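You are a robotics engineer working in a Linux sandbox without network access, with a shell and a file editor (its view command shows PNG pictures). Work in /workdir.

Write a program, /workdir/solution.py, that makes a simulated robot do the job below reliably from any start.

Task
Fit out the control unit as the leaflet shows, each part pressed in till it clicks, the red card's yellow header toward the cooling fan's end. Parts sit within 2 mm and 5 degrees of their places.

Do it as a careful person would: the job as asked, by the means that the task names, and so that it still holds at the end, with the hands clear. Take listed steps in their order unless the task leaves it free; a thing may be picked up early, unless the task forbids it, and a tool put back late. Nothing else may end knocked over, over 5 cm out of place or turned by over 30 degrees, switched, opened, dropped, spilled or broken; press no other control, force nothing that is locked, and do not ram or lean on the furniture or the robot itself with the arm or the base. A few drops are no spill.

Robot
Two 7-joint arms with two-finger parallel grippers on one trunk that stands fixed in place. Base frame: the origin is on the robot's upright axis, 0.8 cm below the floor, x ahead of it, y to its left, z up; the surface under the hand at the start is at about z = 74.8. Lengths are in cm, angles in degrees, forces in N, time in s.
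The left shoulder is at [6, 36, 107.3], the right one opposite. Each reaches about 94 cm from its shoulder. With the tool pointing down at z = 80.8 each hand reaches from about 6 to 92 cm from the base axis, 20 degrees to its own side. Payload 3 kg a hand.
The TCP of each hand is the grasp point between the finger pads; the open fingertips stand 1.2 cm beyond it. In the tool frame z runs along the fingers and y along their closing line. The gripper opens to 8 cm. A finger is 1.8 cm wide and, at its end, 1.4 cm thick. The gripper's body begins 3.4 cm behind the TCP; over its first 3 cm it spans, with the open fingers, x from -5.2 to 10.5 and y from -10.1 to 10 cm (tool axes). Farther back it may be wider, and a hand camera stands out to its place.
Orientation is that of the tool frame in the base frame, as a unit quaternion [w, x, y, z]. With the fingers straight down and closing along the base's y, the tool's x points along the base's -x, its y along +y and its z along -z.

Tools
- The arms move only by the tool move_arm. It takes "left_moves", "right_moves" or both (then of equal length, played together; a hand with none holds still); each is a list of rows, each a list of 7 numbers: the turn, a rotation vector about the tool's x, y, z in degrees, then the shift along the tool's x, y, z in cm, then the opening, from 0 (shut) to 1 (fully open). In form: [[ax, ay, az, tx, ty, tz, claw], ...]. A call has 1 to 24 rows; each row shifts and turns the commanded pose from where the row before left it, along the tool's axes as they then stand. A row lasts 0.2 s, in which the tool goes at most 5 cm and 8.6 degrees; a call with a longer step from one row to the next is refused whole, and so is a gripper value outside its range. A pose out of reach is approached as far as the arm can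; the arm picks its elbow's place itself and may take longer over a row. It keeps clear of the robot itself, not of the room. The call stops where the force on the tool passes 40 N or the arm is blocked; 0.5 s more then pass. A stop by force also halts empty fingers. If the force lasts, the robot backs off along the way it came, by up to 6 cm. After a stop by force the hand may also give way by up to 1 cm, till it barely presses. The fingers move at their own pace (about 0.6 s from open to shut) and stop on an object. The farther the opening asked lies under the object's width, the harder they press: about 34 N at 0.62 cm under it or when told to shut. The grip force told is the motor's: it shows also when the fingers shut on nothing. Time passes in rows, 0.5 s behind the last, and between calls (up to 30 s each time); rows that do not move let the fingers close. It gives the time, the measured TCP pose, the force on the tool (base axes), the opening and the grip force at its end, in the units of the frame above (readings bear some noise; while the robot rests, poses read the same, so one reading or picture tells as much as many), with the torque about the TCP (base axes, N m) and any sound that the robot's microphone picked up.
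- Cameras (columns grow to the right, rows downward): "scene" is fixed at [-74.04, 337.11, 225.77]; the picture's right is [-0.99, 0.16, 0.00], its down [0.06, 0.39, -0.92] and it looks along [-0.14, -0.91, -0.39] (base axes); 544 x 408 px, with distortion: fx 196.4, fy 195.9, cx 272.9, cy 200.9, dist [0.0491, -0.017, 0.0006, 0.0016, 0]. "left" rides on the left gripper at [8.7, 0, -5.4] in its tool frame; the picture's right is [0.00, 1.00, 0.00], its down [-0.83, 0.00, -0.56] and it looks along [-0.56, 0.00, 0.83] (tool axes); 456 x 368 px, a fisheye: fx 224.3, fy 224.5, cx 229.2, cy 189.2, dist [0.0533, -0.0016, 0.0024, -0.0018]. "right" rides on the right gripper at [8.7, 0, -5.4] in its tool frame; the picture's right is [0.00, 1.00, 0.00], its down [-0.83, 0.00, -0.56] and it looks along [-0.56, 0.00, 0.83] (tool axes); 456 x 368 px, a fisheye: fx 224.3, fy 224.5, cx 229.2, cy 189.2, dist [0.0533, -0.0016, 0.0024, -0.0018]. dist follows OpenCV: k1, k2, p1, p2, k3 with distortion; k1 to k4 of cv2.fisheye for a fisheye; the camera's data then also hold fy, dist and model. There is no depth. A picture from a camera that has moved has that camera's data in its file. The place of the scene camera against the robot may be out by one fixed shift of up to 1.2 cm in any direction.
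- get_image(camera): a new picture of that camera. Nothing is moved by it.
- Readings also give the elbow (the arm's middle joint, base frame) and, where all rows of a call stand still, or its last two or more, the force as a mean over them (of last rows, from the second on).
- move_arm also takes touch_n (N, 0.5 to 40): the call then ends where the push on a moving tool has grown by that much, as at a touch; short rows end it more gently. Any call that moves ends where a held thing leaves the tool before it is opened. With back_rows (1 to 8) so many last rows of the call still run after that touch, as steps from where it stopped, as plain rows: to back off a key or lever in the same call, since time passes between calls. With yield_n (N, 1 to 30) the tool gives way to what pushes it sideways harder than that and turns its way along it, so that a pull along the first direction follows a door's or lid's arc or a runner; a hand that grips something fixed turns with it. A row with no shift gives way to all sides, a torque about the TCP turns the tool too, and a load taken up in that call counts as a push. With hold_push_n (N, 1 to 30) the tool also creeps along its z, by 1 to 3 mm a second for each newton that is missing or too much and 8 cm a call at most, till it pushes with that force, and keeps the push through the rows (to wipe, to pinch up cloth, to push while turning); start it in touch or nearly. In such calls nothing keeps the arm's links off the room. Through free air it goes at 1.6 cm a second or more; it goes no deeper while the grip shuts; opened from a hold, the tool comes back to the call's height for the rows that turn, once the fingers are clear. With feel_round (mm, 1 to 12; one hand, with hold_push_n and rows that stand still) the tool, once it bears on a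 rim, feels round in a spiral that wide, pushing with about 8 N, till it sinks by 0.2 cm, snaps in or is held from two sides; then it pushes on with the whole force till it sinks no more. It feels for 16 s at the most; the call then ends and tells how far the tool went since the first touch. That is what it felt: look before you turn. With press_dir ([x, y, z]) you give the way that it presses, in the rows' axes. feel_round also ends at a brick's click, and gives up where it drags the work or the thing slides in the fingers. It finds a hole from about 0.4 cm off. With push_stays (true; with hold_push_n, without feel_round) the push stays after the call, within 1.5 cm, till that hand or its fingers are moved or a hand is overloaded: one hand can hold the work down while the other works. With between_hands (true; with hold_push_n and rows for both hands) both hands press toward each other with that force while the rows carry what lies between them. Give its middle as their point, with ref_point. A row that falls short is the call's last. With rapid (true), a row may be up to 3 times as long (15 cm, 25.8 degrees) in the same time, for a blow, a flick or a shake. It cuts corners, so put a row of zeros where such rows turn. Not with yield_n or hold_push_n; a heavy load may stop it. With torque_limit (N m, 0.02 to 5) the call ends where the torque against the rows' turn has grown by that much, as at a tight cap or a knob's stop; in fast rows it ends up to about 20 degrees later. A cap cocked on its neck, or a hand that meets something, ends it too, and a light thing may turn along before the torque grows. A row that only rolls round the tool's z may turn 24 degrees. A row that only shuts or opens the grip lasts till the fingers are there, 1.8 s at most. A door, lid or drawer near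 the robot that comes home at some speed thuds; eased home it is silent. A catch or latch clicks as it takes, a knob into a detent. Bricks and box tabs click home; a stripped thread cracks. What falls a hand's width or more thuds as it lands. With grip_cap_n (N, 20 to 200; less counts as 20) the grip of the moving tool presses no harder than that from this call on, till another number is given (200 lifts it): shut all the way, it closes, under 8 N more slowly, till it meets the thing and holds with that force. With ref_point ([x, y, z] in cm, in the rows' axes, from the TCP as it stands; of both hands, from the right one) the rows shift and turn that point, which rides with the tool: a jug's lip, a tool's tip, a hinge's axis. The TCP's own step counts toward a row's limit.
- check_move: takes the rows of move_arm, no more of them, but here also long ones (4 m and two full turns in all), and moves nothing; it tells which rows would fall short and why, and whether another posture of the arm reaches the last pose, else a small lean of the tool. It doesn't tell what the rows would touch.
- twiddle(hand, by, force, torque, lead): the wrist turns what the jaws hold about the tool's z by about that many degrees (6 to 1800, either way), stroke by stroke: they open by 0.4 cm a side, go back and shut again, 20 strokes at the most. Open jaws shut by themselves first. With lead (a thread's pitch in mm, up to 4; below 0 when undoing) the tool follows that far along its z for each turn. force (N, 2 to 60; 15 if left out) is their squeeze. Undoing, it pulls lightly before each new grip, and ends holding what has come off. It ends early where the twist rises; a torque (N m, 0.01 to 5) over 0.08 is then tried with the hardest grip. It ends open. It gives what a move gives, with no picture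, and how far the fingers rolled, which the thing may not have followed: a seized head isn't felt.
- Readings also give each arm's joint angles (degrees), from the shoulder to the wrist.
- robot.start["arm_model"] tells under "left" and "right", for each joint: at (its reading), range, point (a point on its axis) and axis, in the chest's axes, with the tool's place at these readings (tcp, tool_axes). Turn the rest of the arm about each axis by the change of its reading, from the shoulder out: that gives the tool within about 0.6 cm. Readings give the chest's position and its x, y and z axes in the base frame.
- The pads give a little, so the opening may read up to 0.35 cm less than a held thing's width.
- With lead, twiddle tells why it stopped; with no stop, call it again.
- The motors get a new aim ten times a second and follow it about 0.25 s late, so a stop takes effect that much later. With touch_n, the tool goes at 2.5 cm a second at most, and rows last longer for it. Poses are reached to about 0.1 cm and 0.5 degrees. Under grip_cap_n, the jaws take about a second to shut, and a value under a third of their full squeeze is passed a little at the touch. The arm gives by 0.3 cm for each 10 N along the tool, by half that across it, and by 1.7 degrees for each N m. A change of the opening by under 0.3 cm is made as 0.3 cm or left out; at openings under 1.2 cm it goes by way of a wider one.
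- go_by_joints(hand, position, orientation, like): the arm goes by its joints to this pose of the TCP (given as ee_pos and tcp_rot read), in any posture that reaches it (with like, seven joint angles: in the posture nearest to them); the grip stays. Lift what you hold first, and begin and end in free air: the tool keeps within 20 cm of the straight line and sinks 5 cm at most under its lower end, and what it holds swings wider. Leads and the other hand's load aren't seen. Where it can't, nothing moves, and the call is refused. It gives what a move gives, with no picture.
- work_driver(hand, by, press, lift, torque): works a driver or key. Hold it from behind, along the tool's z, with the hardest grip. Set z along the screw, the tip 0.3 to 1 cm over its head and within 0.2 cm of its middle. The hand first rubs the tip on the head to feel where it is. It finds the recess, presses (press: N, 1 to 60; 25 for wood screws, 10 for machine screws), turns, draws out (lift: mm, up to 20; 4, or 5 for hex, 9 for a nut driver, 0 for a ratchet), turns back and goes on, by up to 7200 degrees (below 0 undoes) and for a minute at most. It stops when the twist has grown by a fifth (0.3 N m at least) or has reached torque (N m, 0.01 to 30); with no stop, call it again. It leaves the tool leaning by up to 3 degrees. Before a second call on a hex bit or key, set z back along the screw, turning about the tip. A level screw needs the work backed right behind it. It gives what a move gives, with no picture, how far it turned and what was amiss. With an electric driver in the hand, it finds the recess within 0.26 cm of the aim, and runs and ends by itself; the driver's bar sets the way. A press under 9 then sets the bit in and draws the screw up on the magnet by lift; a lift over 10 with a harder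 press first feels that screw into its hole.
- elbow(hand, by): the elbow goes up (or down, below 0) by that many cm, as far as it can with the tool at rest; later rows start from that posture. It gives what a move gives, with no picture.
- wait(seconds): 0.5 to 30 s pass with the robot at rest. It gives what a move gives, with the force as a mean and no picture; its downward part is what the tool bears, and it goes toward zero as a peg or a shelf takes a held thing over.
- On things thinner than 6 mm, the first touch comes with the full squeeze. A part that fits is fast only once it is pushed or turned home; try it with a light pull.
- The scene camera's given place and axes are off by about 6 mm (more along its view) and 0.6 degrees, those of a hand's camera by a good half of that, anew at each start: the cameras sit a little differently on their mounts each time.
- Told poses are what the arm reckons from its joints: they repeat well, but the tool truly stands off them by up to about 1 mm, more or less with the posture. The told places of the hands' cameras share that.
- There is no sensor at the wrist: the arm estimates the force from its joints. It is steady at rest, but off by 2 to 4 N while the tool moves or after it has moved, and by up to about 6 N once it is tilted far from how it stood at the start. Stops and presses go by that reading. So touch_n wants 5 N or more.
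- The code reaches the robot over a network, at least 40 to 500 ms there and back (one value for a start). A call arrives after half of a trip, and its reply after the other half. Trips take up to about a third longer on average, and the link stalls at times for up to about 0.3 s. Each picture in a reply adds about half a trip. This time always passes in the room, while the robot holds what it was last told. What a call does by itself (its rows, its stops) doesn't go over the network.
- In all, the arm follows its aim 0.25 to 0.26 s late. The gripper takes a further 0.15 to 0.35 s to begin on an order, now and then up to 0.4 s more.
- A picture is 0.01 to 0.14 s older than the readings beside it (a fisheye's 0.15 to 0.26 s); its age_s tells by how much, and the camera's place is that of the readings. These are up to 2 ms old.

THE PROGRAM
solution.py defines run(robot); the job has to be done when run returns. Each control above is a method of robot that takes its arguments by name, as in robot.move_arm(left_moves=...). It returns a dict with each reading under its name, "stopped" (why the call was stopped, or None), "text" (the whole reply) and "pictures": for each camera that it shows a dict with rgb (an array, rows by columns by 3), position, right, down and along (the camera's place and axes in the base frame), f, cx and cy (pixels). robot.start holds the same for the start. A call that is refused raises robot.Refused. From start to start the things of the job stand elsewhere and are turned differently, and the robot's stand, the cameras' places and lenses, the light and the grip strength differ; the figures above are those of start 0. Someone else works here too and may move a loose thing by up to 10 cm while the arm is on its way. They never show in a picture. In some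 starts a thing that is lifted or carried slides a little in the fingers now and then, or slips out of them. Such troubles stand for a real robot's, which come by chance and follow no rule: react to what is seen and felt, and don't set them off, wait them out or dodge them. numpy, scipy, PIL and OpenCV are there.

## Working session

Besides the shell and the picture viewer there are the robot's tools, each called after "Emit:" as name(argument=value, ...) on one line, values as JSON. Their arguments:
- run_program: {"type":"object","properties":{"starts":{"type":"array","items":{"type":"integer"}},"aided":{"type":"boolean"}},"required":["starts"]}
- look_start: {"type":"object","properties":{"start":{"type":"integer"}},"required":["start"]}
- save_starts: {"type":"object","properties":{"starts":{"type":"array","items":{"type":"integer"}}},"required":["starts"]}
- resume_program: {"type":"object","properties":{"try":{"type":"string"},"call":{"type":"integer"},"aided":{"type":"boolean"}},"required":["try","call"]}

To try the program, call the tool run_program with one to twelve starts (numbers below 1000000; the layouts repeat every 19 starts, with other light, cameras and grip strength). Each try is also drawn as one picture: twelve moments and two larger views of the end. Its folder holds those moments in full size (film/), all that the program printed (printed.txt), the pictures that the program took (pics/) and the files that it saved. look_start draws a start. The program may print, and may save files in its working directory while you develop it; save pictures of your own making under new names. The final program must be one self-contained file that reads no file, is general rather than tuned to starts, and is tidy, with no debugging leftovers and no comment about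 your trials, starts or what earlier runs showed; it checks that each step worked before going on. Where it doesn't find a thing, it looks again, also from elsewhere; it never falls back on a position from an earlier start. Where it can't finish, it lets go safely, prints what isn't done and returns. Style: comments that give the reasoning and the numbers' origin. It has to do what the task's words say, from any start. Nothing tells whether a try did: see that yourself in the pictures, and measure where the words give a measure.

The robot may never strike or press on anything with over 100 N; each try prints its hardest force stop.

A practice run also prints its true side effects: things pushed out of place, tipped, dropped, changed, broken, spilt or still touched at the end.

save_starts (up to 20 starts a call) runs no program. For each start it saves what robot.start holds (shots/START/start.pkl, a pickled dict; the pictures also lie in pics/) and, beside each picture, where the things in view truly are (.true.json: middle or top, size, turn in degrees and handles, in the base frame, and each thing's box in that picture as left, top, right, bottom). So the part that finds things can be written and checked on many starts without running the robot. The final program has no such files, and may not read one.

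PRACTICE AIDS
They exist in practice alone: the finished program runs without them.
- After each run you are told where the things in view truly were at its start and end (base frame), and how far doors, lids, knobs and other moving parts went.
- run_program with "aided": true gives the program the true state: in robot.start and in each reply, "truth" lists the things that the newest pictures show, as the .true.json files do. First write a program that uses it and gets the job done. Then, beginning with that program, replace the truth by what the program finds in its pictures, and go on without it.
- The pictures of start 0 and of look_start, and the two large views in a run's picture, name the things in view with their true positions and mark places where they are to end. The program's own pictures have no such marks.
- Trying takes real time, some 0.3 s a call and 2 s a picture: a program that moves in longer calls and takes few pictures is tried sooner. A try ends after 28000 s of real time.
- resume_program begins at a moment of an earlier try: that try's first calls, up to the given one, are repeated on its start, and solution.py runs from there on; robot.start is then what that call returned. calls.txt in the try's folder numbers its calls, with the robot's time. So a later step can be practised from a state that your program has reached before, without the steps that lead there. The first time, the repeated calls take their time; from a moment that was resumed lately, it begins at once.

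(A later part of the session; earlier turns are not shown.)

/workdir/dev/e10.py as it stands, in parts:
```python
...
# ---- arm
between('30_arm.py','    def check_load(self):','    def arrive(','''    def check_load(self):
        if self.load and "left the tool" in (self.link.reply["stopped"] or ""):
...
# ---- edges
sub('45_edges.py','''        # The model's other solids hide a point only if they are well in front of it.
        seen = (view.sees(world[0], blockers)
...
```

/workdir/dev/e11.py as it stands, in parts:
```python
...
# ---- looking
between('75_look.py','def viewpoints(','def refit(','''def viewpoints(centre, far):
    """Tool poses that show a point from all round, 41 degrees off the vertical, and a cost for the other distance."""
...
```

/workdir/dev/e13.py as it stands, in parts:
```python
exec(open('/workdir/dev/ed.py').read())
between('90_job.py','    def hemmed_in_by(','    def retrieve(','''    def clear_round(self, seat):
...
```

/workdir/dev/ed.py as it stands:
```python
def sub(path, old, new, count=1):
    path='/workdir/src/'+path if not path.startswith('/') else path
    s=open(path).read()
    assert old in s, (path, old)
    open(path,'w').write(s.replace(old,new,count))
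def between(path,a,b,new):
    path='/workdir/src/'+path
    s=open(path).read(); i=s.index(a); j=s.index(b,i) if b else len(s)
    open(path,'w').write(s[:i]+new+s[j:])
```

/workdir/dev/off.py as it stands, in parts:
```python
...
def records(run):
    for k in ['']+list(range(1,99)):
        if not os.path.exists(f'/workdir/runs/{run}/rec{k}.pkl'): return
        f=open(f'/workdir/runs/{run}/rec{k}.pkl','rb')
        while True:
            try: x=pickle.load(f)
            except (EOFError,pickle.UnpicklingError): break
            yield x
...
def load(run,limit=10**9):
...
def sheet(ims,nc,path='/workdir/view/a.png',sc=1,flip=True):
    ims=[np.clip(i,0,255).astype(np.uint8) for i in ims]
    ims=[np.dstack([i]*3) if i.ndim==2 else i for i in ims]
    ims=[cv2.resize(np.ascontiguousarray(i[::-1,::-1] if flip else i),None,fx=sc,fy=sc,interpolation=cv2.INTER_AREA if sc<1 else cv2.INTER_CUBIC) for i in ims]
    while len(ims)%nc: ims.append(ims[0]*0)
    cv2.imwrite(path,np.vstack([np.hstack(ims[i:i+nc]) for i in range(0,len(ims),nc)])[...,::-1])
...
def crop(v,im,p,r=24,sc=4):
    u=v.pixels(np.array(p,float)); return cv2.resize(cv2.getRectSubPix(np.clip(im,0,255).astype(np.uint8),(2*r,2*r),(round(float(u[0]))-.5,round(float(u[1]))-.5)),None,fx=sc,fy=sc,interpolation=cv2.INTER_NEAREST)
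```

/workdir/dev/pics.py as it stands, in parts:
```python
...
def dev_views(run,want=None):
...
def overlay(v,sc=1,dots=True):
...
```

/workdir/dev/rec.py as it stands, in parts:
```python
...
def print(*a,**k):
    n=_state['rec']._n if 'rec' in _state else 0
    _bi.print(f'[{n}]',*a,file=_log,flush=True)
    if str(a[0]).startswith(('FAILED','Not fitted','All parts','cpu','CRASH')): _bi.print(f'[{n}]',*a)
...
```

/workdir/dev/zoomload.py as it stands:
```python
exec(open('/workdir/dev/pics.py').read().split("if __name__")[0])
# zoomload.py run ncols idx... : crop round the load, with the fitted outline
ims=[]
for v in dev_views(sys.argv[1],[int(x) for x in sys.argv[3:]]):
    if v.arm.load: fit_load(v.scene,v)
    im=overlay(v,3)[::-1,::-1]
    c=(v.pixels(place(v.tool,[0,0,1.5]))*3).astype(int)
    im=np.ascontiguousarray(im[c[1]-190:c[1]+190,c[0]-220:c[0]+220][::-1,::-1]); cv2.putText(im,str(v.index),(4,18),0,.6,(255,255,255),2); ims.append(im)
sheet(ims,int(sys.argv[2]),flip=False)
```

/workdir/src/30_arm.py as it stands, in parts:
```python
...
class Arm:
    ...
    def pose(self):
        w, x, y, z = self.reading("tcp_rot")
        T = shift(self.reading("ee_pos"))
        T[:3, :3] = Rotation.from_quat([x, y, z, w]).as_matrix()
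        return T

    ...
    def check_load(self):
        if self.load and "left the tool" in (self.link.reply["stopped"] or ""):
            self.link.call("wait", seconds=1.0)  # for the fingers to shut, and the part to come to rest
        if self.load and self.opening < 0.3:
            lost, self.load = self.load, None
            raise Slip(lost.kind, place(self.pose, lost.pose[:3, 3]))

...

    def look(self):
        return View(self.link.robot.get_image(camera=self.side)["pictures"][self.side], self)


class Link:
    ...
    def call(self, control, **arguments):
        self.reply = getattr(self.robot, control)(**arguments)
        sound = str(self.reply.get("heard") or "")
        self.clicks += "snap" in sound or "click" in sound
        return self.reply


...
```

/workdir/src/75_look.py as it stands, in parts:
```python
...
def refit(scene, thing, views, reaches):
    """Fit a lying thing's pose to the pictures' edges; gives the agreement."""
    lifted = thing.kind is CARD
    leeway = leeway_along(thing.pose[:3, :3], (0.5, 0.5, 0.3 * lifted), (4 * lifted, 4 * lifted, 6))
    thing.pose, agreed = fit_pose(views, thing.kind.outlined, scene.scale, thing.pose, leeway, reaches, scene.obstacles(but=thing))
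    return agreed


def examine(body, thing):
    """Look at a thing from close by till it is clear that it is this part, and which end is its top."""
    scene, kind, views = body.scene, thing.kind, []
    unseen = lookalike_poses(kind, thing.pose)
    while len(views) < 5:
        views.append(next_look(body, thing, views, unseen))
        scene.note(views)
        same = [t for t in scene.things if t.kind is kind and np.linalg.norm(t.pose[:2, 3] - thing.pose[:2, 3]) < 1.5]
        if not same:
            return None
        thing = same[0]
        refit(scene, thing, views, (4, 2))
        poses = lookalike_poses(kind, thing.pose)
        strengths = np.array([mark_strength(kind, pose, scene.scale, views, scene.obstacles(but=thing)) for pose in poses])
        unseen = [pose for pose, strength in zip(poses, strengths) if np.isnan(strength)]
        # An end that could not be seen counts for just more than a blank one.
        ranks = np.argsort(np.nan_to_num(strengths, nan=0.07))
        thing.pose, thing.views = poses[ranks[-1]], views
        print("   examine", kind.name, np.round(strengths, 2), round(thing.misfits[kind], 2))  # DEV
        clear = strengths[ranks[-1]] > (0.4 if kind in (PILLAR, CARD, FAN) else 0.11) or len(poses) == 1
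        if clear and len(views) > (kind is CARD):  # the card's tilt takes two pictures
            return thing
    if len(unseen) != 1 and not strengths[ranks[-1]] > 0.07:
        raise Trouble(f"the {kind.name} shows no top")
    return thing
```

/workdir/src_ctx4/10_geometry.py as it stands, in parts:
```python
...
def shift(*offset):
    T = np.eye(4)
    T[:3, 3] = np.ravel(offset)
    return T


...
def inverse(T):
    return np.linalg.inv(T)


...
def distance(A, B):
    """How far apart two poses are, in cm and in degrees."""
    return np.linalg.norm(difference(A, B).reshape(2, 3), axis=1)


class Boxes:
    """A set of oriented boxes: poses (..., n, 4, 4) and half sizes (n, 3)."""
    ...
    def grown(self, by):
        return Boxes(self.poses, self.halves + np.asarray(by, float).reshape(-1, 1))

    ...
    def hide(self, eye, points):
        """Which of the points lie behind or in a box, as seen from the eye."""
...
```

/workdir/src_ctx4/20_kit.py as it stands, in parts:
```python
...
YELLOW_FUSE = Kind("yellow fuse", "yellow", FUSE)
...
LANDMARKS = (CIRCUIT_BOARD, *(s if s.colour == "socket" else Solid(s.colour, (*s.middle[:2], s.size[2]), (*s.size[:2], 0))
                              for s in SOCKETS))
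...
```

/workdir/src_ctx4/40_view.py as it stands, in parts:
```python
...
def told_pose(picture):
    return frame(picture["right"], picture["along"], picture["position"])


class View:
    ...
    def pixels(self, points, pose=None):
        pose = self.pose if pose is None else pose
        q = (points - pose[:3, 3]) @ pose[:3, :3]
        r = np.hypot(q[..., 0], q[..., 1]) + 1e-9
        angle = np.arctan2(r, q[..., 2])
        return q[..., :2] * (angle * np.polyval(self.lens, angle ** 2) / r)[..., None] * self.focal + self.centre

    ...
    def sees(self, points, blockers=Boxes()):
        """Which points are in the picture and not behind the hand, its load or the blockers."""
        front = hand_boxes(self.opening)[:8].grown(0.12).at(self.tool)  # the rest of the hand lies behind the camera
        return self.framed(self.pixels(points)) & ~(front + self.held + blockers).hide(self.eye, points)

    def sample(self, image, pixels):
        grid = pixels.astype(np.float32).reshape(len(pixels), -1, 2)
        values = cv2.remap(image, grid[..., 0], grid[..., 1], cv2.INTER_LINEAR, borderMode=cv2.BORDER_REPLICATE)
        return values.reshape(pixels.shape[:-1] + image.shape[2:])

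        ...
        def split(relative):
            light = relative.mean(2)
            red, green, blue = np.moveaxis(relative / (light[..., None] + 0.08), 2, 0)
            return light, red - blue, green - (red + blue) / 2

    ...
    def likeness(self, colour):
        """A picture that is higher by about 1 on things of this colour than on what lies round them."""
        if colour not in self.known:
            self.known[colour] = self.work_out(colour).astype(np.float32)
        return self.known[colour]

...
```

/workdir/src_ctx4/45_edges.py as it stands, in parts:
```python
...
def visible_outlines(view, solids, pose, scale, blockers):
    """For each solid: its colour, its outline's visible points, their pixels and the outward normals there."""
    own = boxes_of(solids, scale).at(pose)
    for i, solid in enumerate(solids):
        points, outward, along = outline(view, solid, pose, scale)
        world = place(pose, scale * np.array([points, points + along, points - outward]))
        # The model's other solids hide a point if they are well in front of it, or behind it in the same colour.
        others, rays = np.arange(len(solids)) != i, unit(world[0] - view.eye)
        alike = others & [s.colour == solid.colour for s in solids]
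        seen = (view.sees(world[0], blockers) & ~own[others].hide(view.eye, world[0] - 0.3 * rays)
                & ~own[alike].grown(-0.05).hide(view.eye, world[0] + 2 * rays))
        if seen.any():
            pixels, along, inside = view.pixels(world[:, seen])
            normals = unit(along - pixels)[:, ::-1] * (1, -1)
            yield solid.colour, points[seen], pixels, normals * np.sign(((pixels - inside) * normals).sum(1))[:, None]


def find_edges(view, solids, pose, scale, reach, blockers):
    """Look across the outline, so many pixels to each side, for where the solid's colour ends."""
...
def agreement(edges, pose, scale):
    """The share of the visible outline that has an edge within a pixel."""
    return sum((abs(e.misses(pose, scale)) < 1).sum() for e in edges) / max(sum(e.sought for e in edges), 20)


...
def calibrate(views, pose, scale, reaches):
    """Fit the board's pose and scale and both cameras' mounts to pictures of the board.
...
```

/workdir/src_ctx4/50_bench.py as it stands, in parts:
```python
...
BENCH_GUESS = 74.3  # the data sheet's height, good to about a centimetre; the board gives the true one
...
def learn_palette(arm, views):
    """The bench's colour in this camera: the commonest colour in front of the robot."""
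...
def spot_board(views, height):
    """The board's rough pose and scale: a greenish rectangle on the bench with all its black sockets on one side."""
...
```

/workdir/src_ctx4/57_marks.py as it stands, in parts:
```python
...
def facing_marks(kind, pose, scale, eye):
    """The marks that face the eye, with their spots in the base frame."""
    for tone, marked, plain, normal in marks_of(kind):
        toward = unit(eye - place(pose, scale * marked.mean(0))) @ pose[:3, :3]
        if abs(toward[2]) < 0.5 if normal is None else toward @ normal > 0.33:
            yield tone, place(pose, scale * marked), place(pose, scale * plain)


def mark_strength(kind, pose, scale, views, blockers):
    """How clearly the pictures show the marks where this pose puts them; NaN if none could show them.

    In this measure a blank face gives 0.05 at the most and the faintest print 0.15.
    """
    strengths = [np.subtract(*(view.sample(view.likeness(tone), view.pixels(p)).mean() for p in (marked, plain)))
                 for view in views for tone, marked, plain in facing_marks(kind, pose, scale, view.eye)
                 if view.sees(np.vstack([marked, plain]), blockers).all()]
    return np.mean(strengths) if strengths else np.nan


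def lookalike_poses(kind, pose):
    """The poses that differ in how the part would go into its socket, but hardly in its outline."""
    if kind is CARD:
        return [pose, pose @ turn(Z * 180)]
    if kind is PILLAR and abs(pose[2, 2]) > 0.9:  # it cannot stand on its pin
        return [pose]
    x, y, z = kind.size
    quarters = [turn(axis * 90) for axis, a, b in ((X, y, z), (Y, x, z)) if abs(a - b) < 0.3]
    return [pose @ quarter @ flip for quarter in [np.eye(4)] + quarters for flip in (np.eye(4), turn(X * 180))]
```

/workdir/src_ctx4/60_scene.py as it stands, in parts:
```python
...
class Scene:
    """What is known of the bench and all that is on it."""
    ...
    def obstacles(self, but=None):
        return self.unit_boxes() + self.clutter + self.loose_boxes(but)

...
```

View /workdir/view/a.png

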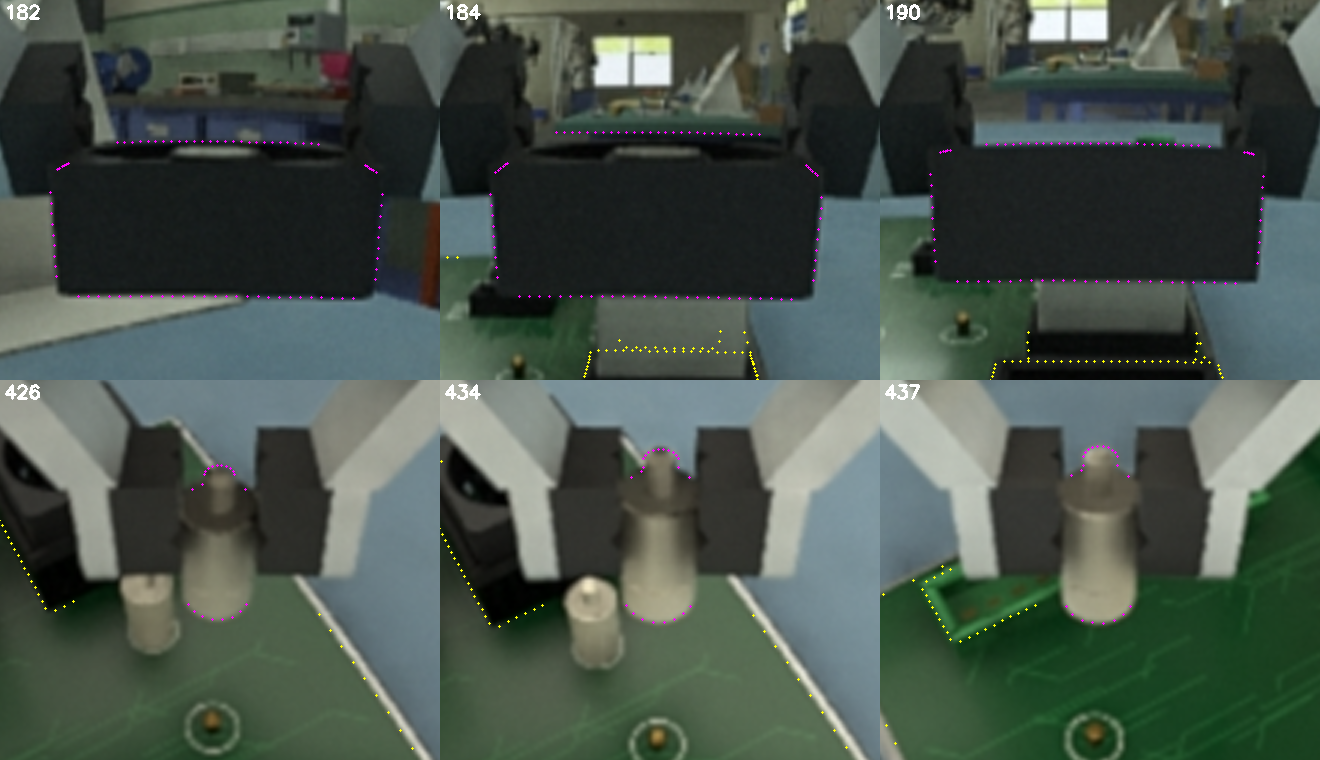

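```bash
cd /workdir && cat > dev/ins.py <<'EOF'
import re,sys,collections,numpy as np
np.set_printoptions(precision=2,suppress=True,linewidth=170)
num=lambda s:[float(x) for x in re.findall(r'-?\d+\.?\d*(?:e-?\d+)?',s)]
S=collections.defaultdict(list)
for run in sys.argv[1:]:
    cur=[];loads=[]
    for l in open(f'/workdir/runs/{run}/log.txt'):
        n=l.split(']')[0][1:]; b=l.split(']',1)[1].strip() if ']' in l else ''
        if b.startswith('pick'): loads=[]
        if b.startswith('load'): v=num(b); loads.append((v[2],v[4],v[6]))
        if b.startswith('touch'): v=num(b); cur.append(f'T{v[0]:.2f}'+('*' if v[1] else ''))
        if b.startswith('press'): v=num(b.split('}')[1]); cur.append(('F' if 'feel' in b else 'P')+f'{v[0]:.2f}({v[2]:+.2f},{v[3]:+.2f})'+('*' if v[1] else ''))
        m=re.match('The (.*) is in',b)
        if m: S[m[1].split()[-1]].append(f"{run[9:]}@{n} "+' '.join(cur)+' L'+''.join(f'({a:+.2f},{b:+.2f},{c:+.1f})' for a,b,c in loads[-1:])); cur=[]
for k,v in S.items(): print(k); print('\n'.join('  '+x for x in v))
EOF
python3 dev/ins.py 015_start20 015_start21 015_start22 015_start29
```

```text
relay
  20@68 T0.70 F0.09(+0.07,+0.11)* L(+0.05,-0.08,+0.7)
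  20@98 T0.85 F0.47(-0.04,+0.13) P0.11(+0.05,+0.11)* L(+0.05,-0.05,+0.1)
  20@125 T0.66 F0.04(-0.06,+0.02)* L(-0.08,-0.12,+1.4)
  21@72 T0.75 F0.08(+0.11,+0.04)* L(+0.01,-0.00,+0.3)
  21@104 T0.66 F0.12(+0.18,+0.03)* L(+0.08,+0.01,+0.8)
  21@130 T0.59 F0.08(+0.06,+0.10)* L(+0.03,-0.00,+0.2)
  22@73 T0.80 F0.07(-0.03,+0.02)* L(+0.01,-0.07,+0.8)
  22@105 T0.54 F0.30(-0.08,+0.04) P0.05(+0.06,+0.01)* L(+0.05,+0.03,+2.0)
  22@141 T0.75 F0.28(+0.03,-0.15) P0.07(+0.04,-0.04)* L(+0.02,-0.04,+0.1)
  29@157 T0.66 F0.01(-0.01,-0.15)* L(+0.04,-0.05,+0.8)
  29@201 T0.51 F-0.00(-0.11,-0.07)* L(-0.01,-0.02,+0.1)
  29@220 T0.80 F0.27(+0.11,-0.08) P0.10(+0.07,-0.01)* L(+0.05,-0.04,+2.0)
module
  20@154 T0.75 F0.11(+0.05,+0.03)* L(+0.11,-0.11,-0.0)
  21@159 T0.54 F0.00(+0.07,-0.11)* L(+0.03,+0.03,+1.2)
  22@172 T0.69 F-0.06(-0.06,-0.05)* L(+0.03,+0.04,+0.8)
  29@269 T0.39 P-0.16(-0.01,-0.00)* L(-0.06,-0.18,+0.6)
fan
  20@174 T0.09 P-0.11(-0.19,+0.03)* L(-0.05,+0.06,-0.8)
  21@179 T0.07 P-0.10(-0.04,+0.05)* L(-0.02,+0.03,-0.9)
  22@235 T0.55 F0.28(+0.38,+0.04) T0.42 F0.29(+0.19,+0.18) T0.05 P-0.18(-0.12,-0.01)* L(-0.04,+0.03,-0.3)
  29@288 T0.10 P-0.10(-0.03,+0.05)* L(-0.06,+0.06,-0.4)
fuse
  20@201 T0.60 F0.03(+0.01,-0.01)* L(+0.03,-0.02,+0.4)
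  20@233 T0.65 F-0.01(+0.07,+0.05)* L(-0.01,-0.08,+1.1)
  20@264 T0.63 F0.00(-0.02,+0.08)* L(+0.01,+0.01,-0.4)
  21@212 T0.50 F-0.01(+0.11,+0.09)* L(-0.05,-0.02,+1.1)
  21@242 T0.58 F0.03(+0.11,+0.03)* L(+0.05,+0.06,+0.2)
  21@276 T0.73 F-0.02(-0.01,-0.01)* L(+0.02,-0.02,+0.1)
  22@260 T0.78 F0.03(-0.01,+0.08)* L(+0.01,-0.06,-0.1)
  22@296 T0.62 F0.03(+0.02,+0.02)* L(-0.04,-0.06,-0.2)
  22@328 T0.62 F-0.04(+0.00,-0.03)* L(+0.02,-0.01,+0.1)
  29@358 T0.37 P-0.15(-0.02,+0.08)* L(+0.05,-0.13,+1.8)
  29@394 T0.98 F0.27(+0.24,+0.03)* L(-0.01,+0.01,-0.3)
  29@423 T0.37 P-0.14(-0.02,+0.02)* L(+0.03,+0.09,+1.3)
pillar
  20@294 T0.77 F-0.02(+0.12,+0.05)* L(-0.01,-0.08,+1.7)
  20@320 T0.55 F-0.09(+0.03,+0.02)* L(+0.02,+0.05,-1.7)
  20@348 T0.42 F-0.13(-0.01,-0.06)* L(-0.04,-0.05,-0.0)
  20@382 T0.76 F0.12(-0.17,-0.01) P-0.16(-0.24,+0.04) T-0.14 P-0.30(-0.04,+0.04) F-0.40(+0.23,+0.00)* L(+0.07,+0.01,+0.2)
  21@306 T0.48 F-0.10(-0.02,+0.05)* L(+0.03,+0.06,-0.8)
  21@331 T0.63 F-0.04(+0.05,+0.04)* L(+0.01,+0.04,-0.9)
  21@384 T0.56 F-0.00(+0.02,-0.00)* L(+0.09,+0.04,+1.0)
  21@414 T0.07 P-0.13(-0.03,+0.01)* L(+0.03,+0.03,-0.6)
  22@353 T0.55 F-0.02(+0.04,-0.01)* L(+0.01,-0.04,+0.6)
  22@378 T0.58 F-0.02(-0.05,-0.01)* L(+0.02,+0.01,-0.3)
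  22@405 T0.01 P-0.15(+0.03,-0.01)* L(+0.00,+0.01,-0.3)
  22@487 T0.63 F0.07(-0.12,-0.01) P-0.23(-0.40,+0.00) T1.21 T1.18 T0.11 P-0.08(+0.09,-0.04)* L(+0.02,+0.01,-0.2)
  29@455 T0.50 F-0.20(-0.21,+0.06)* L(+0.04,-0.05,+0.8)
  29@481 T0.47 F-0.11(-0.06,+0.01)* L(+0.00,-0.12,+0.5)
  29@511 T0.59 F-0.06(-0.01,-0.02)* L(-0.08,-0.13,-0.0)
  29@541 T-0.06 P-0.21(+0.02,-0.00)* L(+0.02,-0.04,+0.8)
card
  20@403 T0.24 P0.05(+0.01,-0.05)* L(+0.03,-0.10,-0.6)
  21@435 T0.67 F0.02(+0.05,-0.07)* L(+0.03,-0.06,-0.2)
  22@510 T0.60 F-0.03(+0.02,-0.01)* L(+0.03,-0.02,+0.1)
  29@567 T0.28 P0.09(+0.02,+0.09)* L(-0.09,+0.12,-0.8)
block
  20@432 T0.64 F0.02(+0.04,+0.02)* L(-0.05,-0.00,-0.6)
  20@461 T0.20 P0.07(+0.06,+0.02)* L(-0.06,-0.06,-0.1)
  20@491 T0.63 F0.04(-0.02,+0.04)* L(-0.03,-0.05,-0.1)
  20@520 T0.17 P0.03(+0.08,+0.04)* L(-0.07,-0.11,-0.2)
  21@464 T0.59 F0.04(+0.04,+0.02)* L(+0.07,+0.02,+0.4)
  21@493 T0.16 P0.02(-0.03,+0.00)* L(+0.04,+0.01,+0.5)
  21@523 T0.16 P0.01(-0.00,+0.06)* L(+0.00,+0.04,-0.1)
  21@549 T0.61 F0.04(+0.03,+0.05)* L(+0.00,-0.00,+0.1)
  22@536 T0.17 P0.02(+0.02,-0.02)* L(+0.00,+0.02,-0.0)
  22@565 T0.14 P-0.02(-0.04,+0.03)* L(-0.01,+0.01,+1.0)
  22@597 T0.62 F0.01(-0.08,-0.04)* L(-0.04,-0.04,-0.1)
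  22@628 T0.17 P0.03(-0.05,+0.02)* L(+0.04,-0.01,+0.3)
  29@594 T0.62 F-0.03(+0.05,-0.02)* L(+0.10,-0.09,+0.8)
  29@625 T0.60 F-0.01(-0.06,+0.03)* L(+0.10,-0.18,+0.8)
  29@651 T0.62 F0.04(+0.13,+0.02)* L(-0.08,-0.15,+0.1)
  29@686 T0.15 P-0.01(+0.10,+0.02)* L(+0.11,-0.17,+0.8)
```

```bash
cd /workdir && cat > dev/t34.py <<'EOF'
exec(open('/workdir/dev/off.py').read())
for run in sys.argv[1:]:
    link,arms,views,truth=load(run,20)
    for a in arms.values(): learn_palette(a,views[:8])
    board,scale=spot_board(views[:8],BENCH_GUESS+1.6)
    near=sorted(views[:8],key=lambda view: np.linalg.norm(view.eye - board[:3, 3]))[:5]
    board,scale,ag=calibrate(near,board,scale,(6,5,4,3))
    near+=views[8:20]
    board,scale,ag=calibrate(near,board,scale,(6,4,3,2,2))
    E=[find_edges(v,LANDMARKS,board,scale,2,Boxes()) for v in near]
    print(run,round(scale,3),[(v.index,round(agreement([e],board,scale),2)) for v,e in zip(near,E)])
EOF
python3 dev/t34.py 015_start29 015_start20 | sed 's/np.float64//g'; awk '{n=substr($1,2)+0} (n>=288&&n<=350)||(n>=40&&n<=150)' runs/015_start29/log.txt | grep -v swing | cut -c1-110
```

```text
015_start29 0.958 [(9, (0.95)), (6, (0.94)), (12, (0.96)), (13, (0.9)), (3, (0.93)), (16, (0.88)), (18, (0.42)), (20, (0.88)), (22, (0.91)), (24, (0.79)), (26, (0.56)), (30, (0.65)), (32, (0.36)), (34, (0.94)), (36, (0.93)), (38, (0.94)), (40, (0.24))]
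015_start20 1.085 [(13, (0.96)), (9, (0.96)), (4, (0.97)), (6, (0.98)), (10, (0.9)), (16, (0.91)), (18, (0.9)), (20, (0.96)), (22, (0.91)), (24, (0.88)), (26, (0.89)), (30, (0.95)), (32, (0.94)), (34, (0.93)), (36, (0.89)), (38, (0.84)), (40, (0.94))]
[40] Looking again: the pictures do not agree on the board's place.
[82]    examine orange relay [ nan 0.34] 0.45
[85]    pick left 1.0 [ 0.    0.01 -0.07  0.32 -0.    0.  ] 0.3
[90]    load left 0.78 0.78 [-0.01  0.02  0.05] [ 0.1 -1.4  0. ]
[90]    route left right False 1.9 163.2
[99]    route right right False 1.9 189.9
[101]    load right 0.96 0.96 [ 0.13  0.06 -0.09] [-0.   0.7  0.1]
[112]    examine orange relay [0.32  nan] 0.23
[114]    pick left 1.0 [ 0.    0.06 -0.1  -1.04 -0.    0.  ] 1.5
[119]    load left 0.98 0.98 [0.01 0.01 0.  ] [-0.  -0.6  0. ]
[119]    route left right False 2.8 234.2
[130]    route right right False 1.9 262.5
[132]    load right 0.85 0.85 [-0.18  0.06 -0.18] [-0.1  0.3  0. ]
[132]    route right right False 1.9 266.4
[134]    load right 0.96 0.96 [-0.03  0.02  0.01] [ 0.   0.8 -0. ]
[140]    examine orange relay [0.35  nan] 0.62
[144]    pick left 1.0 [0.01 0.05 0.   0.   0.   0.34] 0.0
[149]    load left 0.95 0.95 [ 0.03  0.01 -0.01] [0.  0.1 0. ]
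[149]    route left left True 0.0 296.6
[288] The cooling fan is in.
[291]    examine yellow fuse [0.02  nan  nan  nan] 0.31
[294]    examine yellow fuse [0.01 0.01  nan  nan] 0.59
[297]    examine yellow fuse [ 0.02  0.02   nan -0.01] 0.72
[300]    examine yellow fuse [ 0.01  0.02  0.05 -0.02] 0.85
[303]    examine yellow fuse [-0.02  0.02  0.05 -0.02] 0.61
[303] Looking again: the yellow fuse shows no top.
[322]    examine yellow fuse [  nan   nan   nan -0.01] 0.33
[325]    examine yellow fuse [  nan  0.     nan -0.01] 0.37
[328]    examine yellow fuse [ 0.02 -0.     nan -0.01] 0.68
[330]    examine yellow fuse [ 0.02  0.    0.24 -0.01] 0.79
[333]    pick right 1.0 [ 0.   -0.05  0.14  0.95 -0.    0.  ] 0.0
[338]    load right 1.0 1.0 [ 0.06 -0.    0.02] [ 0.  -1.5 -0. ]
[338]    route right left True 0.3 695.0
[349]    route left left True 0.1 722.1
```

```bash
cd /workdir && cat > dev/t35.py <<'EOF'
exec(open('/workdir/dev/pics.py').read().split("if __name__")[0])
run='015_start29'
link,arms,views,truth=load(run,20)
for a in arms.values(): learn_palette(a,views[:8])
board,scale=spot_board(views[:8],BENCH_GUESS+1.6)
near=sorted(views[:8],key=lambda view: np.linalg.norm(view.eye - board[:3, 3]))[:5]
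board,scale,ag=calibrate(near,board,scale,(6,5,4,3))
near+=views[8:20]
board,scale,ag=calibrate(near,board,scale,(6,4,3,2,2))
print([a.mount for a in arms.values()],board[:3,3],scale)
v=list(dev_views(run,[82,333]))
print([x.arm.mount for x in v],v[0].scene.board[:3,3],v[0].scene.scale)
sc=Scene(); sc.board,sc.scale=board,scale
ims=[]
for v in near:
    v.scene=sc
    if v.index in(18,32,40,26): ims.append(overlay(v,1.5))
sheet(ims,2,flip=False)
EOF
python3 dev/t35.py
```

```text
[array([-0.11, -0.43, -0.27, -0.43,  0.02,  0.07]), array([ 0.02,  0.34, -0.56, -0.26,  0.14, -0.41])] [68.39 14.23 74.92] 0.9578400742906533
[array([-0.11, -0.39, -0.26, -0.45,  0.01,  0.05]), array([-0.02,  0.32, -0.49, -0.28,  0.2 , -0.4 ])] [68.42 14.2  74.91] 0.9575063563643053
```

View /workdir/view/a.png

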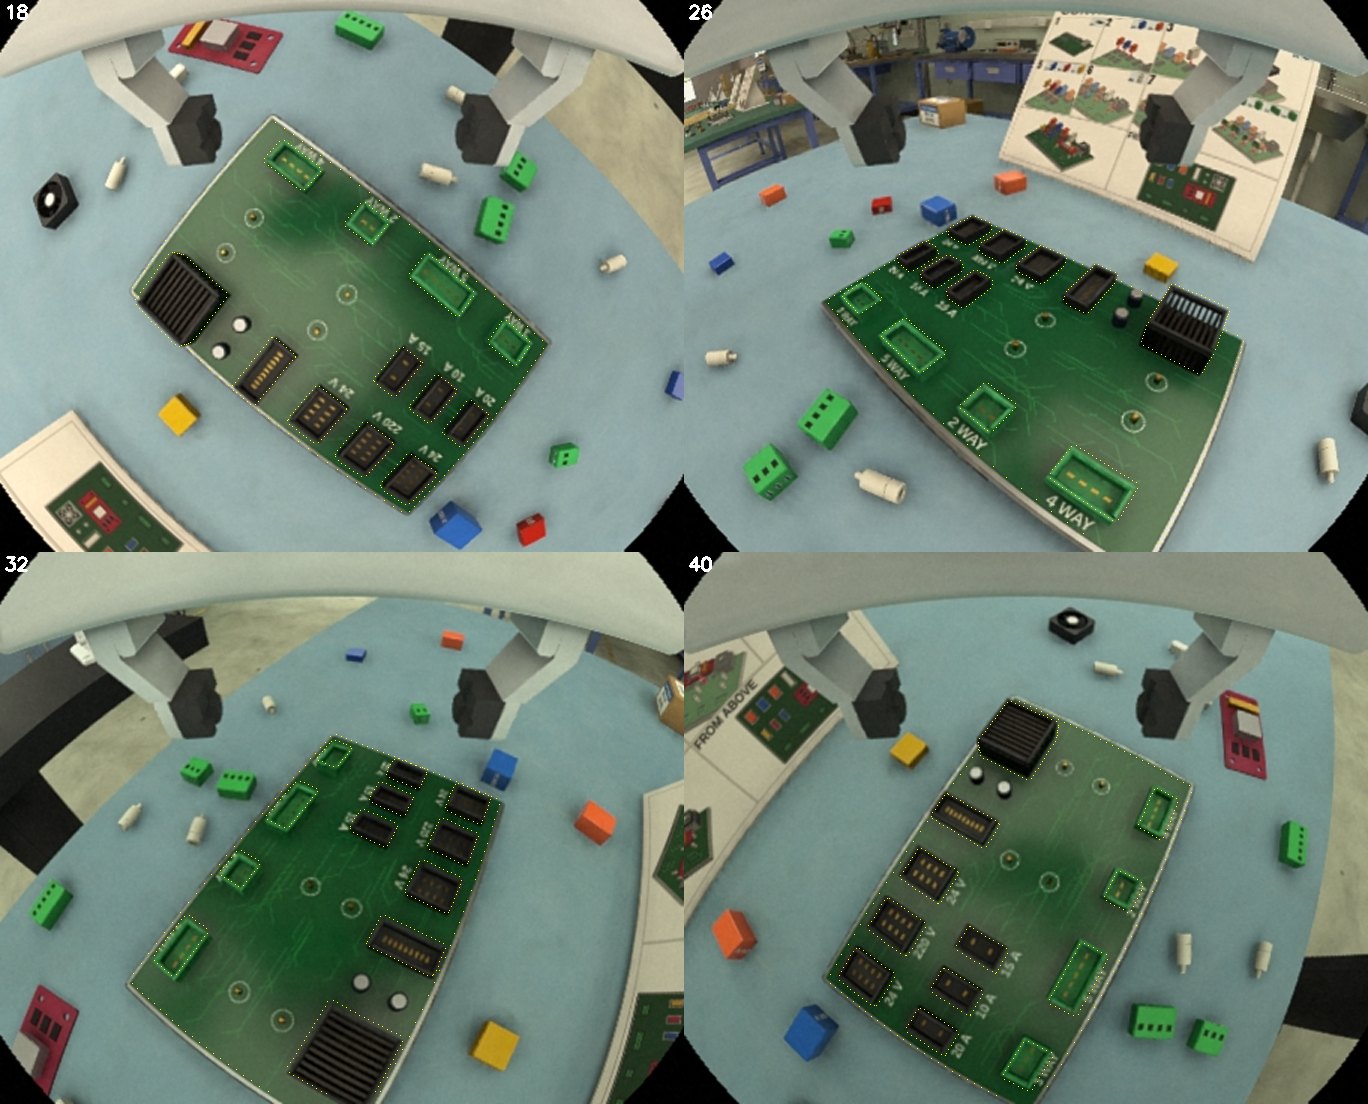

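```bash
cd /workdir && cat > dev/t36.py <<'EOF'
exec(open('/workdir/dev/off.py').read())
def P(r,h):
    w,x,y,z=r[h+'_tcp_rot']; T=shift(r[h+'_ee_pos']); T[:3,:3]=Rotation.from_quat([x,y,z,w]).as_matrix(); return T
for run in sys.argv[1:]:
    prev=None
    for i,(n,k,r) in enumerate(records(run)):
        if i>41: break
        if n=='start': mount={h:inverse(P(r,h))@told_pose(r['pictures'][h]) for h in('left','right')}
        if n=='get_image' and i>14:
            h=k['camera']; p=r['pictures'][h]
            if i==16: print([x for x in r if x!='pictures'],[x for x in p])
            print(run,i,p.get('age_s'),r.get('time'),prev['time'],distance(P(prev,h)@mount[h],told_pose(p)),np.round(pk.get(h+'_moves',[[0]])[-3:],1)[:,:6].tolist())
        elif not isinstance(r,str): prev=r; pk=k
EOF
python3 dev/t36.py 015_start29 015_start20 | cut -c1-200
```

```text
['stopped', 'text', 'taken', 'dev'] ['position', 'right', 'down', 'along', 'f', 'cx', 'cy', 'fy', 'dist', 'model', 'age_s', 'rgb']
015_start29 16 0.235 None 23.8 [0.03 0.16] [[-0.1, -0.6, 7.5, -0.2, 1.3, 0.7], [-0.1, -0.6, 7.5, -0.0, 1.3, 0.7], [-0.0, 0.0, -0.0, 0.0, 0.0, 0.0]]
015_start29 18 0.224 None 27.0 [0.03 0.22] [[-2.5, 2.8, -1.9, -1.2, -0.2, -0.4], [-2.8, 2.0, -1.8, -1.1, -0.2, -0.5], [-0.0, 0.0, 0.0, 0.0, 0.0, 0.0]]
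015_start29 20 0.213 None 30.6 [0.04 0.12] [[2.9, -0.8, -5.5, -0.0, 0.6, -0.1], [3.0, -0.8, -5.3, -0.1, 0.6, -0.1], [-0.0, -0.0, 0.0, -0.0, 0.0, 0.0]]
015_start29 22 0.216 None 34.5 [0.02 0.08] [[1.9, 1.8, -6.5, -0.5, 0.3, -0.1], [1.8, 2.0, -6.4, -0.5, 0.3, -0.2], [-0.0, 0.0, 0.0, 0.0, 0.0, 0.0]]
015_start29 24 0.225 None 38.0 [0.05 0.26] [[3.6, -1.1, -6.7, -0.3, 0.8, -0.2], [3.8, -1.3, -6.6, -0.4, 0.7, -0.2], [-0.0, -0.0, -0.0, 0.0, 0.0, 0.0]]
015_start29 26 0.205 None 41.5 [0.02 0.09] [[-0.6, -4.4, 6.2, 0.7, -0.5, -0.1], [-0.5, -4.6, 6.0, 0.6, -0.5, -0.2], [0.0, 0.0, 0.0, 0.0, 0.0, -0.0]]
015_start29 30 0.218 None 52.0 [0.03 0.24] [[2.3, 0.4, -7.3, 0.1, -2.6, 0.9], [2.3, 0.5, -7.3, 0.4, -2.5, 1.0], [0.0, -0.0, -0.0, 0.0, -0.0, 0.0]]
015_start29 32 0.208 None 55.7 [0.09 0.19] [[-1.8, -2.8, 4.3, 0.3, -0.5, -0.1], [-1.9, -2.9, 3.9, 0.2, -0.5, -0.1], [-0.0, 0.0, 0.0, -0.0, 0.0, 0.0]]
015_start29 34 0.231 None 57.9 [0.03 0.23] [[1.3, 6.3, -3.8, -1.7, 0.1, -0.2], [1.5, 6.2, -3.6, -1.7, 0.0, -0.4], [-0.0, 0.0, 0.0, 0.0, 0.0, 0.0]]
015_start29 36 0.23 None 62.1 [0.07 0.06] [[-0.9, -1.5, 7.6, 0.4, -0.4, -0.1], [-0.9, -1.4, 7.7, 0.3, -0.4, -0.1], [0.0, 0.0, 0.0, 0.0, 0.0, -0.0]]
015_start29 38 0.219 None 64.9 [0.04 0.05] [[2.2, -1.2, 7.4, 0.2, 0.7, -0.0], [2.0, -1.6, 7.6, 0.2, 0.6, -0.1], [-0.0, 0.0, -0.0, 0.0, 0.0, 0.0]]
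015_start29 40 0.219 None 67.5 [0.06 0.26] [[0.2, 4.7, 5.8, -1.1, 0.3, -0.2], [0.2, 4.8, 5.8, -1.1, 0.4, -0.3], [-0.0, -0.0, 0.0, -0.0, 0.0, 0.0]]
['stopped', 'text', 'taken', 'dev'] ['position', 'right', 'down', 'along', 'f', 'cx', 'cy', 'fy', 'dist', 'model', 'age_s', 'rgb']
015_start20 16 0.206 None 26.8 [0.03 0.17] [[0.6, 1.9, -7.2, 1.8, -0.5, 2.1], [0.3, 1.9, -7.3, 1.8, -0.3, 2.1], [0.0, -0.0, -0.0, -0.0, 0.0, 0.0]]
015_start20 18 0.222 None 30.6 [0.03 0.04] [[-0.8, -5.2, 5.1, 1.0, -0.5, -0.2], [-0.8, -5.5, 4.7, 0.9, -0.6, -0.3], [0.0, 0.0, 0.0, 0.0, 0.0, -0.0]]
015_start20 20 0.211 None 35.3 [0.09 0.09] [[0.9, -1.5, 7.0, 0.3, 0.5, -0.1], [0.6, -1.6, 7.0, 0.4, 0.4, -0.1], [0.0, 0.0, 0.0, 0.0, 0.0, 0.0]]
015_start20 22 0.205 None 39.5 [0.05 0.1 ] [[-0.0, 3.7, 6.5, -0.7, 0.3, -0.2], [0.1, 3.8, 6.4, -0.7, 0.4, -0.2], [-0.0, 0.0, 0.0, 0.0, -0.0, 0.0]]
015_start20 24 0.217 None 42.5 [0.05 0.24] [[0.2, -5.6, -2.5, 1.4, 0.3, -0.1], [-0.3, -5.7, -2.0, 1.4, 0.4, -0.2], [0.0, 0.0, -0.0, 0.0, 0.0, 0.0]]
015_start20 26 0.221 None 46.9 [0.05 0.28] [[-0.1, 1.2, 6.1, -0.3, 0.0, -0.0], [-0.0, 1.2, 6.0, -0.3, 0.1, -0.0], [0.0, -0.0, -0.0, -0.0, 0.0, 0.0]]
015_start20 30 0.173 None 59.2 [0.05 0.1 ] [[-0.2, 2.1, 5.1, 1.6, 3.7, 1.5], [0.0, 2.3, 5.3, 1.9, 3.6, 1.5], [-0.0, -0.0, 0.0, 0.0, 0.0, 0.0]]
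015_start20 32 0.172 None 62.4 [0.03 0.15] [[-0.9, -3.8, -6.6, 1.2, 0.0, -0.1], [-1.1, -3.4, -6.9, 1.1, 0.1, -0.2], [-0.0, 0.0, -0.0, 0.0, 0.0, 0.0]]
015_start20 34 0.172 None 65.9 [0.07 0.24] [[-1.7, -1.1, -7.2, 0.2, -0.7, -0.1], [-1.4, -1.4, -7.2, 0.3, -0.6, -0.1], [0.0, 0.0, 0.0, 0.0, 0.0, -0.0]]
015_start20 36 0.178 None 69.9 [0.01 0.28] [[-0.9, 2.3, -7.3, -0.5, -0.4, -0.1], [-1.0, 2.3, -7.2, -0.4, -0.4, -0.1], [0.0, -0.0, 0.0, 0.0, 0.0, 0.0]]
015_start20 38 0.186 None 73.5 [0.07 0.12] [[1.1, -6.3, 4.3, 1.7, 0.1, -0.0], [2.0, -6.0, 4.6, 1.7, -0.1, -0.2], [-0.0, 0.0, -0.0, 0.0, -0.0, 0.0]]
015_start20 40 0.166 None 78.9 [0.02 0.17] [[0.2, 2.4, -7.1, -0.5, -0.3, -0.1], [0.1, 2.4, -7.0, -0.5, -0.3, -0.2], [0.0, -0.0, -0.0, 0.0, -0.0, 0.0]]
```

```bash
cd /workdir && cat > dev/zoomat.py <<'EOF'
exec(open('/workdir/dev/pics.py').read().split("if __name__")[0])
# zoomat.py run x y z r idx...
p=np.array([float(x) for x in sys.argv[2:5]]); r=int(sys.argv[5]); ims=[]
for v in dev_views(sys.argv[1],[int(x) for x in sys.argv[6:]]):
    im=np.ascontiguousarray(crop(v,v.rgb,p,r,240/2/r)[::-1,::-1]); cv2.putText(im,str(v.index),(4,18),0,.6,(255,255,255),2); ims.append(im)
sheet(ims,min(len(ims),5),flip=False)
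EOF
python3 dev/zoomat.py 015_start29 82.7 9.3 73.8 30 291 294 297 300 303 330
```

```text
(no output)
```

View /workdir/view/a.png

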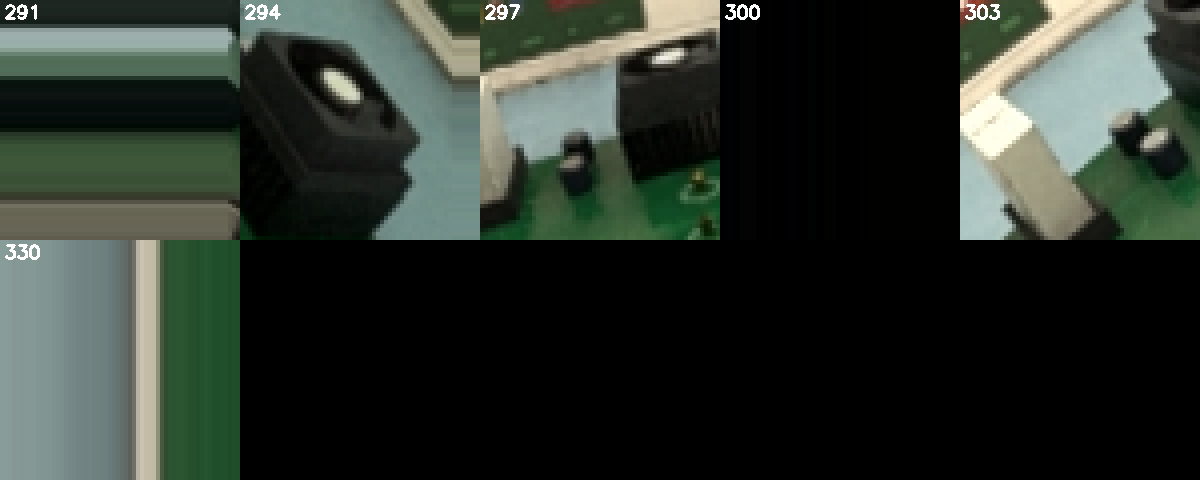

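```bash
cd /workdir && cat > dev/zoomkind.py <<'EOF'
exec(open('/workdir/dev/pics.py').read().split("if __name__")[0])
# zoomkind.py run kindname r idx...
r=int(sys.argv[3]); ims=[]; V=list(dev_views(sys.argv[1],[int(x) for x in sys.argv[4:]]))
for v in V:
    c=[t for t in v.scene.things if t.kind and sys.argv[2] in t.kind.name]
    if c: t=min(c,key=lambda t:np.linalg.norm(t.pose[:3,3]-v.eye)); p=t.pose[:3,3]
    print(v.index,p,round(np.linalg.norm(p-v.eye),1))
    im=np.ascontiguousarray(crop(v,v.rgb,p,r,240/2/r)[::-1,::-1]); cv2.putText(im,str(v.index),(4,18),0,.6,(255,255,255),2); ims.append(im)
sheet(ims,min(len(ims),5),flip=False)
EOF
python3 dev/zoomkind.py 015_start29 "yellow fuse" 30 291 294 297 300 303 330
```

```text
291 [54.05  2.93 73.94] 19.5
294 [53.93  2.87 73.96] 19.6
297 [54.    2.69 73.96] 19.1
300 [53.96  2.87 73.96] 19.7
303 [53.97  2.86 73.96] 19.3
330 [54.03  2.77 73.96] 19.2
```

View /workdir/view/a.png

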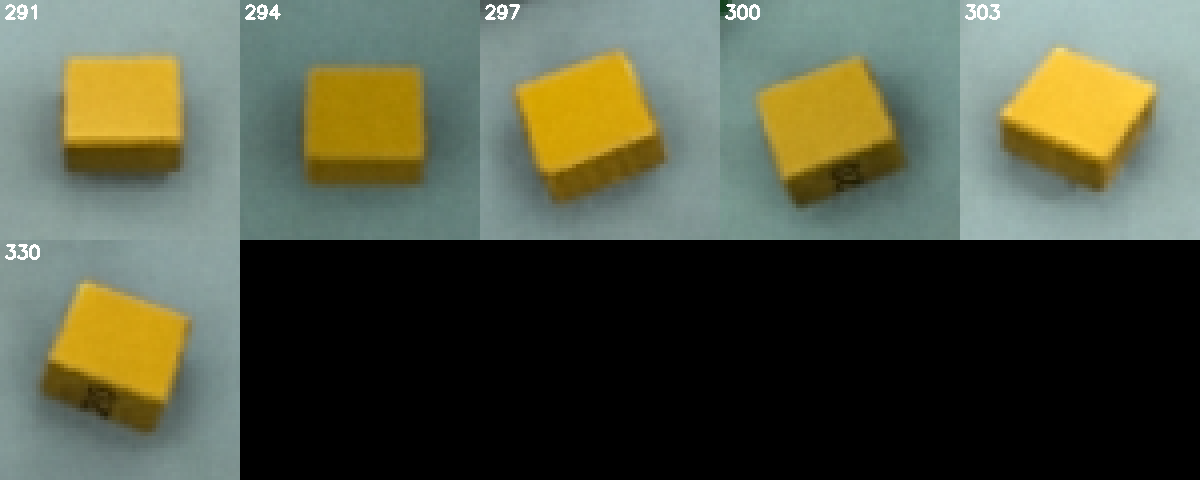

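```bash
cd /workdir && cat > /tmp/e3.py <<'EOF'
exec(open('/workdir/dev/ed.py').read())
sub('30_arm.py','''    def look(self):
        return''','''    def look(self):
        self.link.call("wait", seconds=0.7)  # the arm settles, and a picture is up to 0.26 s old
        self.check_load()
        return''')
between('57_marks.py','def mark_strength(','def lookalike_poses','''def mark_strengths(kind, pose, scale, view, blockers):
    """How clearly the picture shows each of the marks that this pose puts in its view.

    In this measure a blank face gives 0.05 at the most and the faintest print 0.15.
    """
    return [np.subtract(*(view.sample(view.likeness(tone), view.pixels(p)).mean() for p in (marked, plain)))
            for tone, marked, plain in facing_marks(kind, pose, scale, view.eye)
            if view.sees(np.vstack([marked, plain]), blockers).all()]


''')
sub('75_look.py','''def examine(body, thing):''','''def top_evidence(scene, thing, views):
    """For each of the thing's lookalike poses, the mean strength of its marks; NaN if no picture could show them."""
    blockers, table = scene.obstacles(but=thing), []
    for view in views:
        own = copy(thing)
        refit(scene, own, [view], (4, 2))  # the print is too small to be hit with another picture's error
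        table.append([mark_strengths(own.kind, pose, scene.scale, view, blockers) for pose in lookalike_poses(own.kind, own.pose)])
    return np.array([np.mean(sum(column, []) or np.nan) for column in zip(*table)])


def examine(body, thing):''')
sub('75_look.py','''        poses = lookalike_poses(kind, thing.pose)
        strengths = np.array([mark_strength(kind, pose, scene.scale, views, scene.obstacles(but=thing)) for pose in poses])
''','''        poses, strengths = lookalike_poses(kind, thing.pose), top_evidence(scene, thing, views)
''')
sub('45_edges.py','''        seen = (view.sees(world[0], blockers) & ~own[others].hide(view.eye, world[0] - 0.3 * rays)
                & ~own[alike].grown(-0.05).hide(view.eye, world[0] + 2 * rays))
''','''        seen = (view.sees(world[0], blockers) & ~own[others].hide(view.eye, world[0] - 0.3 * rays)
                & ~own[alike].grown(-0.05).hide(view.eye, world[0] + 2 * rays))
        seen &= rays[:, 2] < -0.25  # flatter rays pass over the bench, and the room is full of other edges
''')
EOF
python3 /tmp/e3.py; cat > dev/t37.py <<'EOF'
exec(open('/workdir/dev/pics.py').read().split("if __name__")[0])
V=list(dev_views('015_start29',[291,294,297,300,303]))
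sc=V[-1].scene; t=[t for t in sc.things if t.kind is YELLOW_FUSE][0]
refit(sc,t,V,(4,2)); print(top_evidence(sc,t,V))
EOF
python3 dev/t37.py; python3 dev/zoomload.py 015_start22 3 182 184 190; python3 dev/zoomkind.py 014_start13 "way" 50 1451 1547 1748
```

```text
[ 0.05 -0.02  0.02 -0.02]
   load right 0.97 0.97 [-0.04 -0.    0.  ] [-0.1  0.1  0.1]
   load right 0.87 0.87 [0.   0.01 0.  ] [-0.  -0.1  0.1]
   load right 0.26 0.95 [ 0.01 -0.   -0.3 ] [ 0.1 -0.1 -0.1]
1451 [36.96 19.48 75.13] 17.5
1547 [48.34 20.78 77.3 ] 15.1
1748 [49.05  1.77 78.39] 14.4
```

View /workdir/view/a.png

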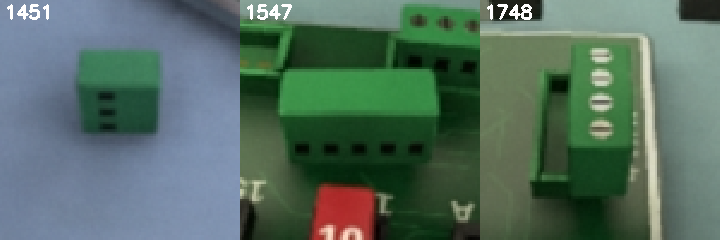

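```bash
cd /workdir && cat >> dev/t37.py <<'EOF'
ims=[]
for v in V[2:5]:
    own=copy(t); print(refit(sc,own,[v],(4,2)),own.pose[:3,3]-t.pose[:3,3],t.pose[2,3]-sc.height)
    p=t.pose[:3,3]; r=24; k=8; im=crop(v,v.rgb,p,r,k); u=np.round(v.pixels(p))
    for pose in lookalike_poses(t.kind,own.pose):
        for tone,m,pl in facing_marks(t.kind,pose,sc.scale,v.eye):
            for P,c in((m,(255,0,0)),(pl,(0,0,255))):
                for q in v.pixels(P): cv2.circle(im,tuple(((q-u+r+.5)*k).astype(int).tolist()),1,c,-1)
    for _,_,px,_ in visible_outlines(v,t.kind.outlined,own.pose,sc.scale,Boxes()):
        for q in px: cv2.circle(im,tuple(((q-u+r+.5)*k).astype(int).tolist()),1,(0,255,255),-1)
    ims.append(im)
sheet(ims,3)
EOF
python3 dev/t37.py
```

```text
[ 0.05 -0.02  0.02 -0.02]
0.0 [0. 0. 0.] 0.5745038138185805
0.0 [0. 0. 0.] 0.5745038138185805
0.0 [0. 0. 0.] 0.5745038138185805
```

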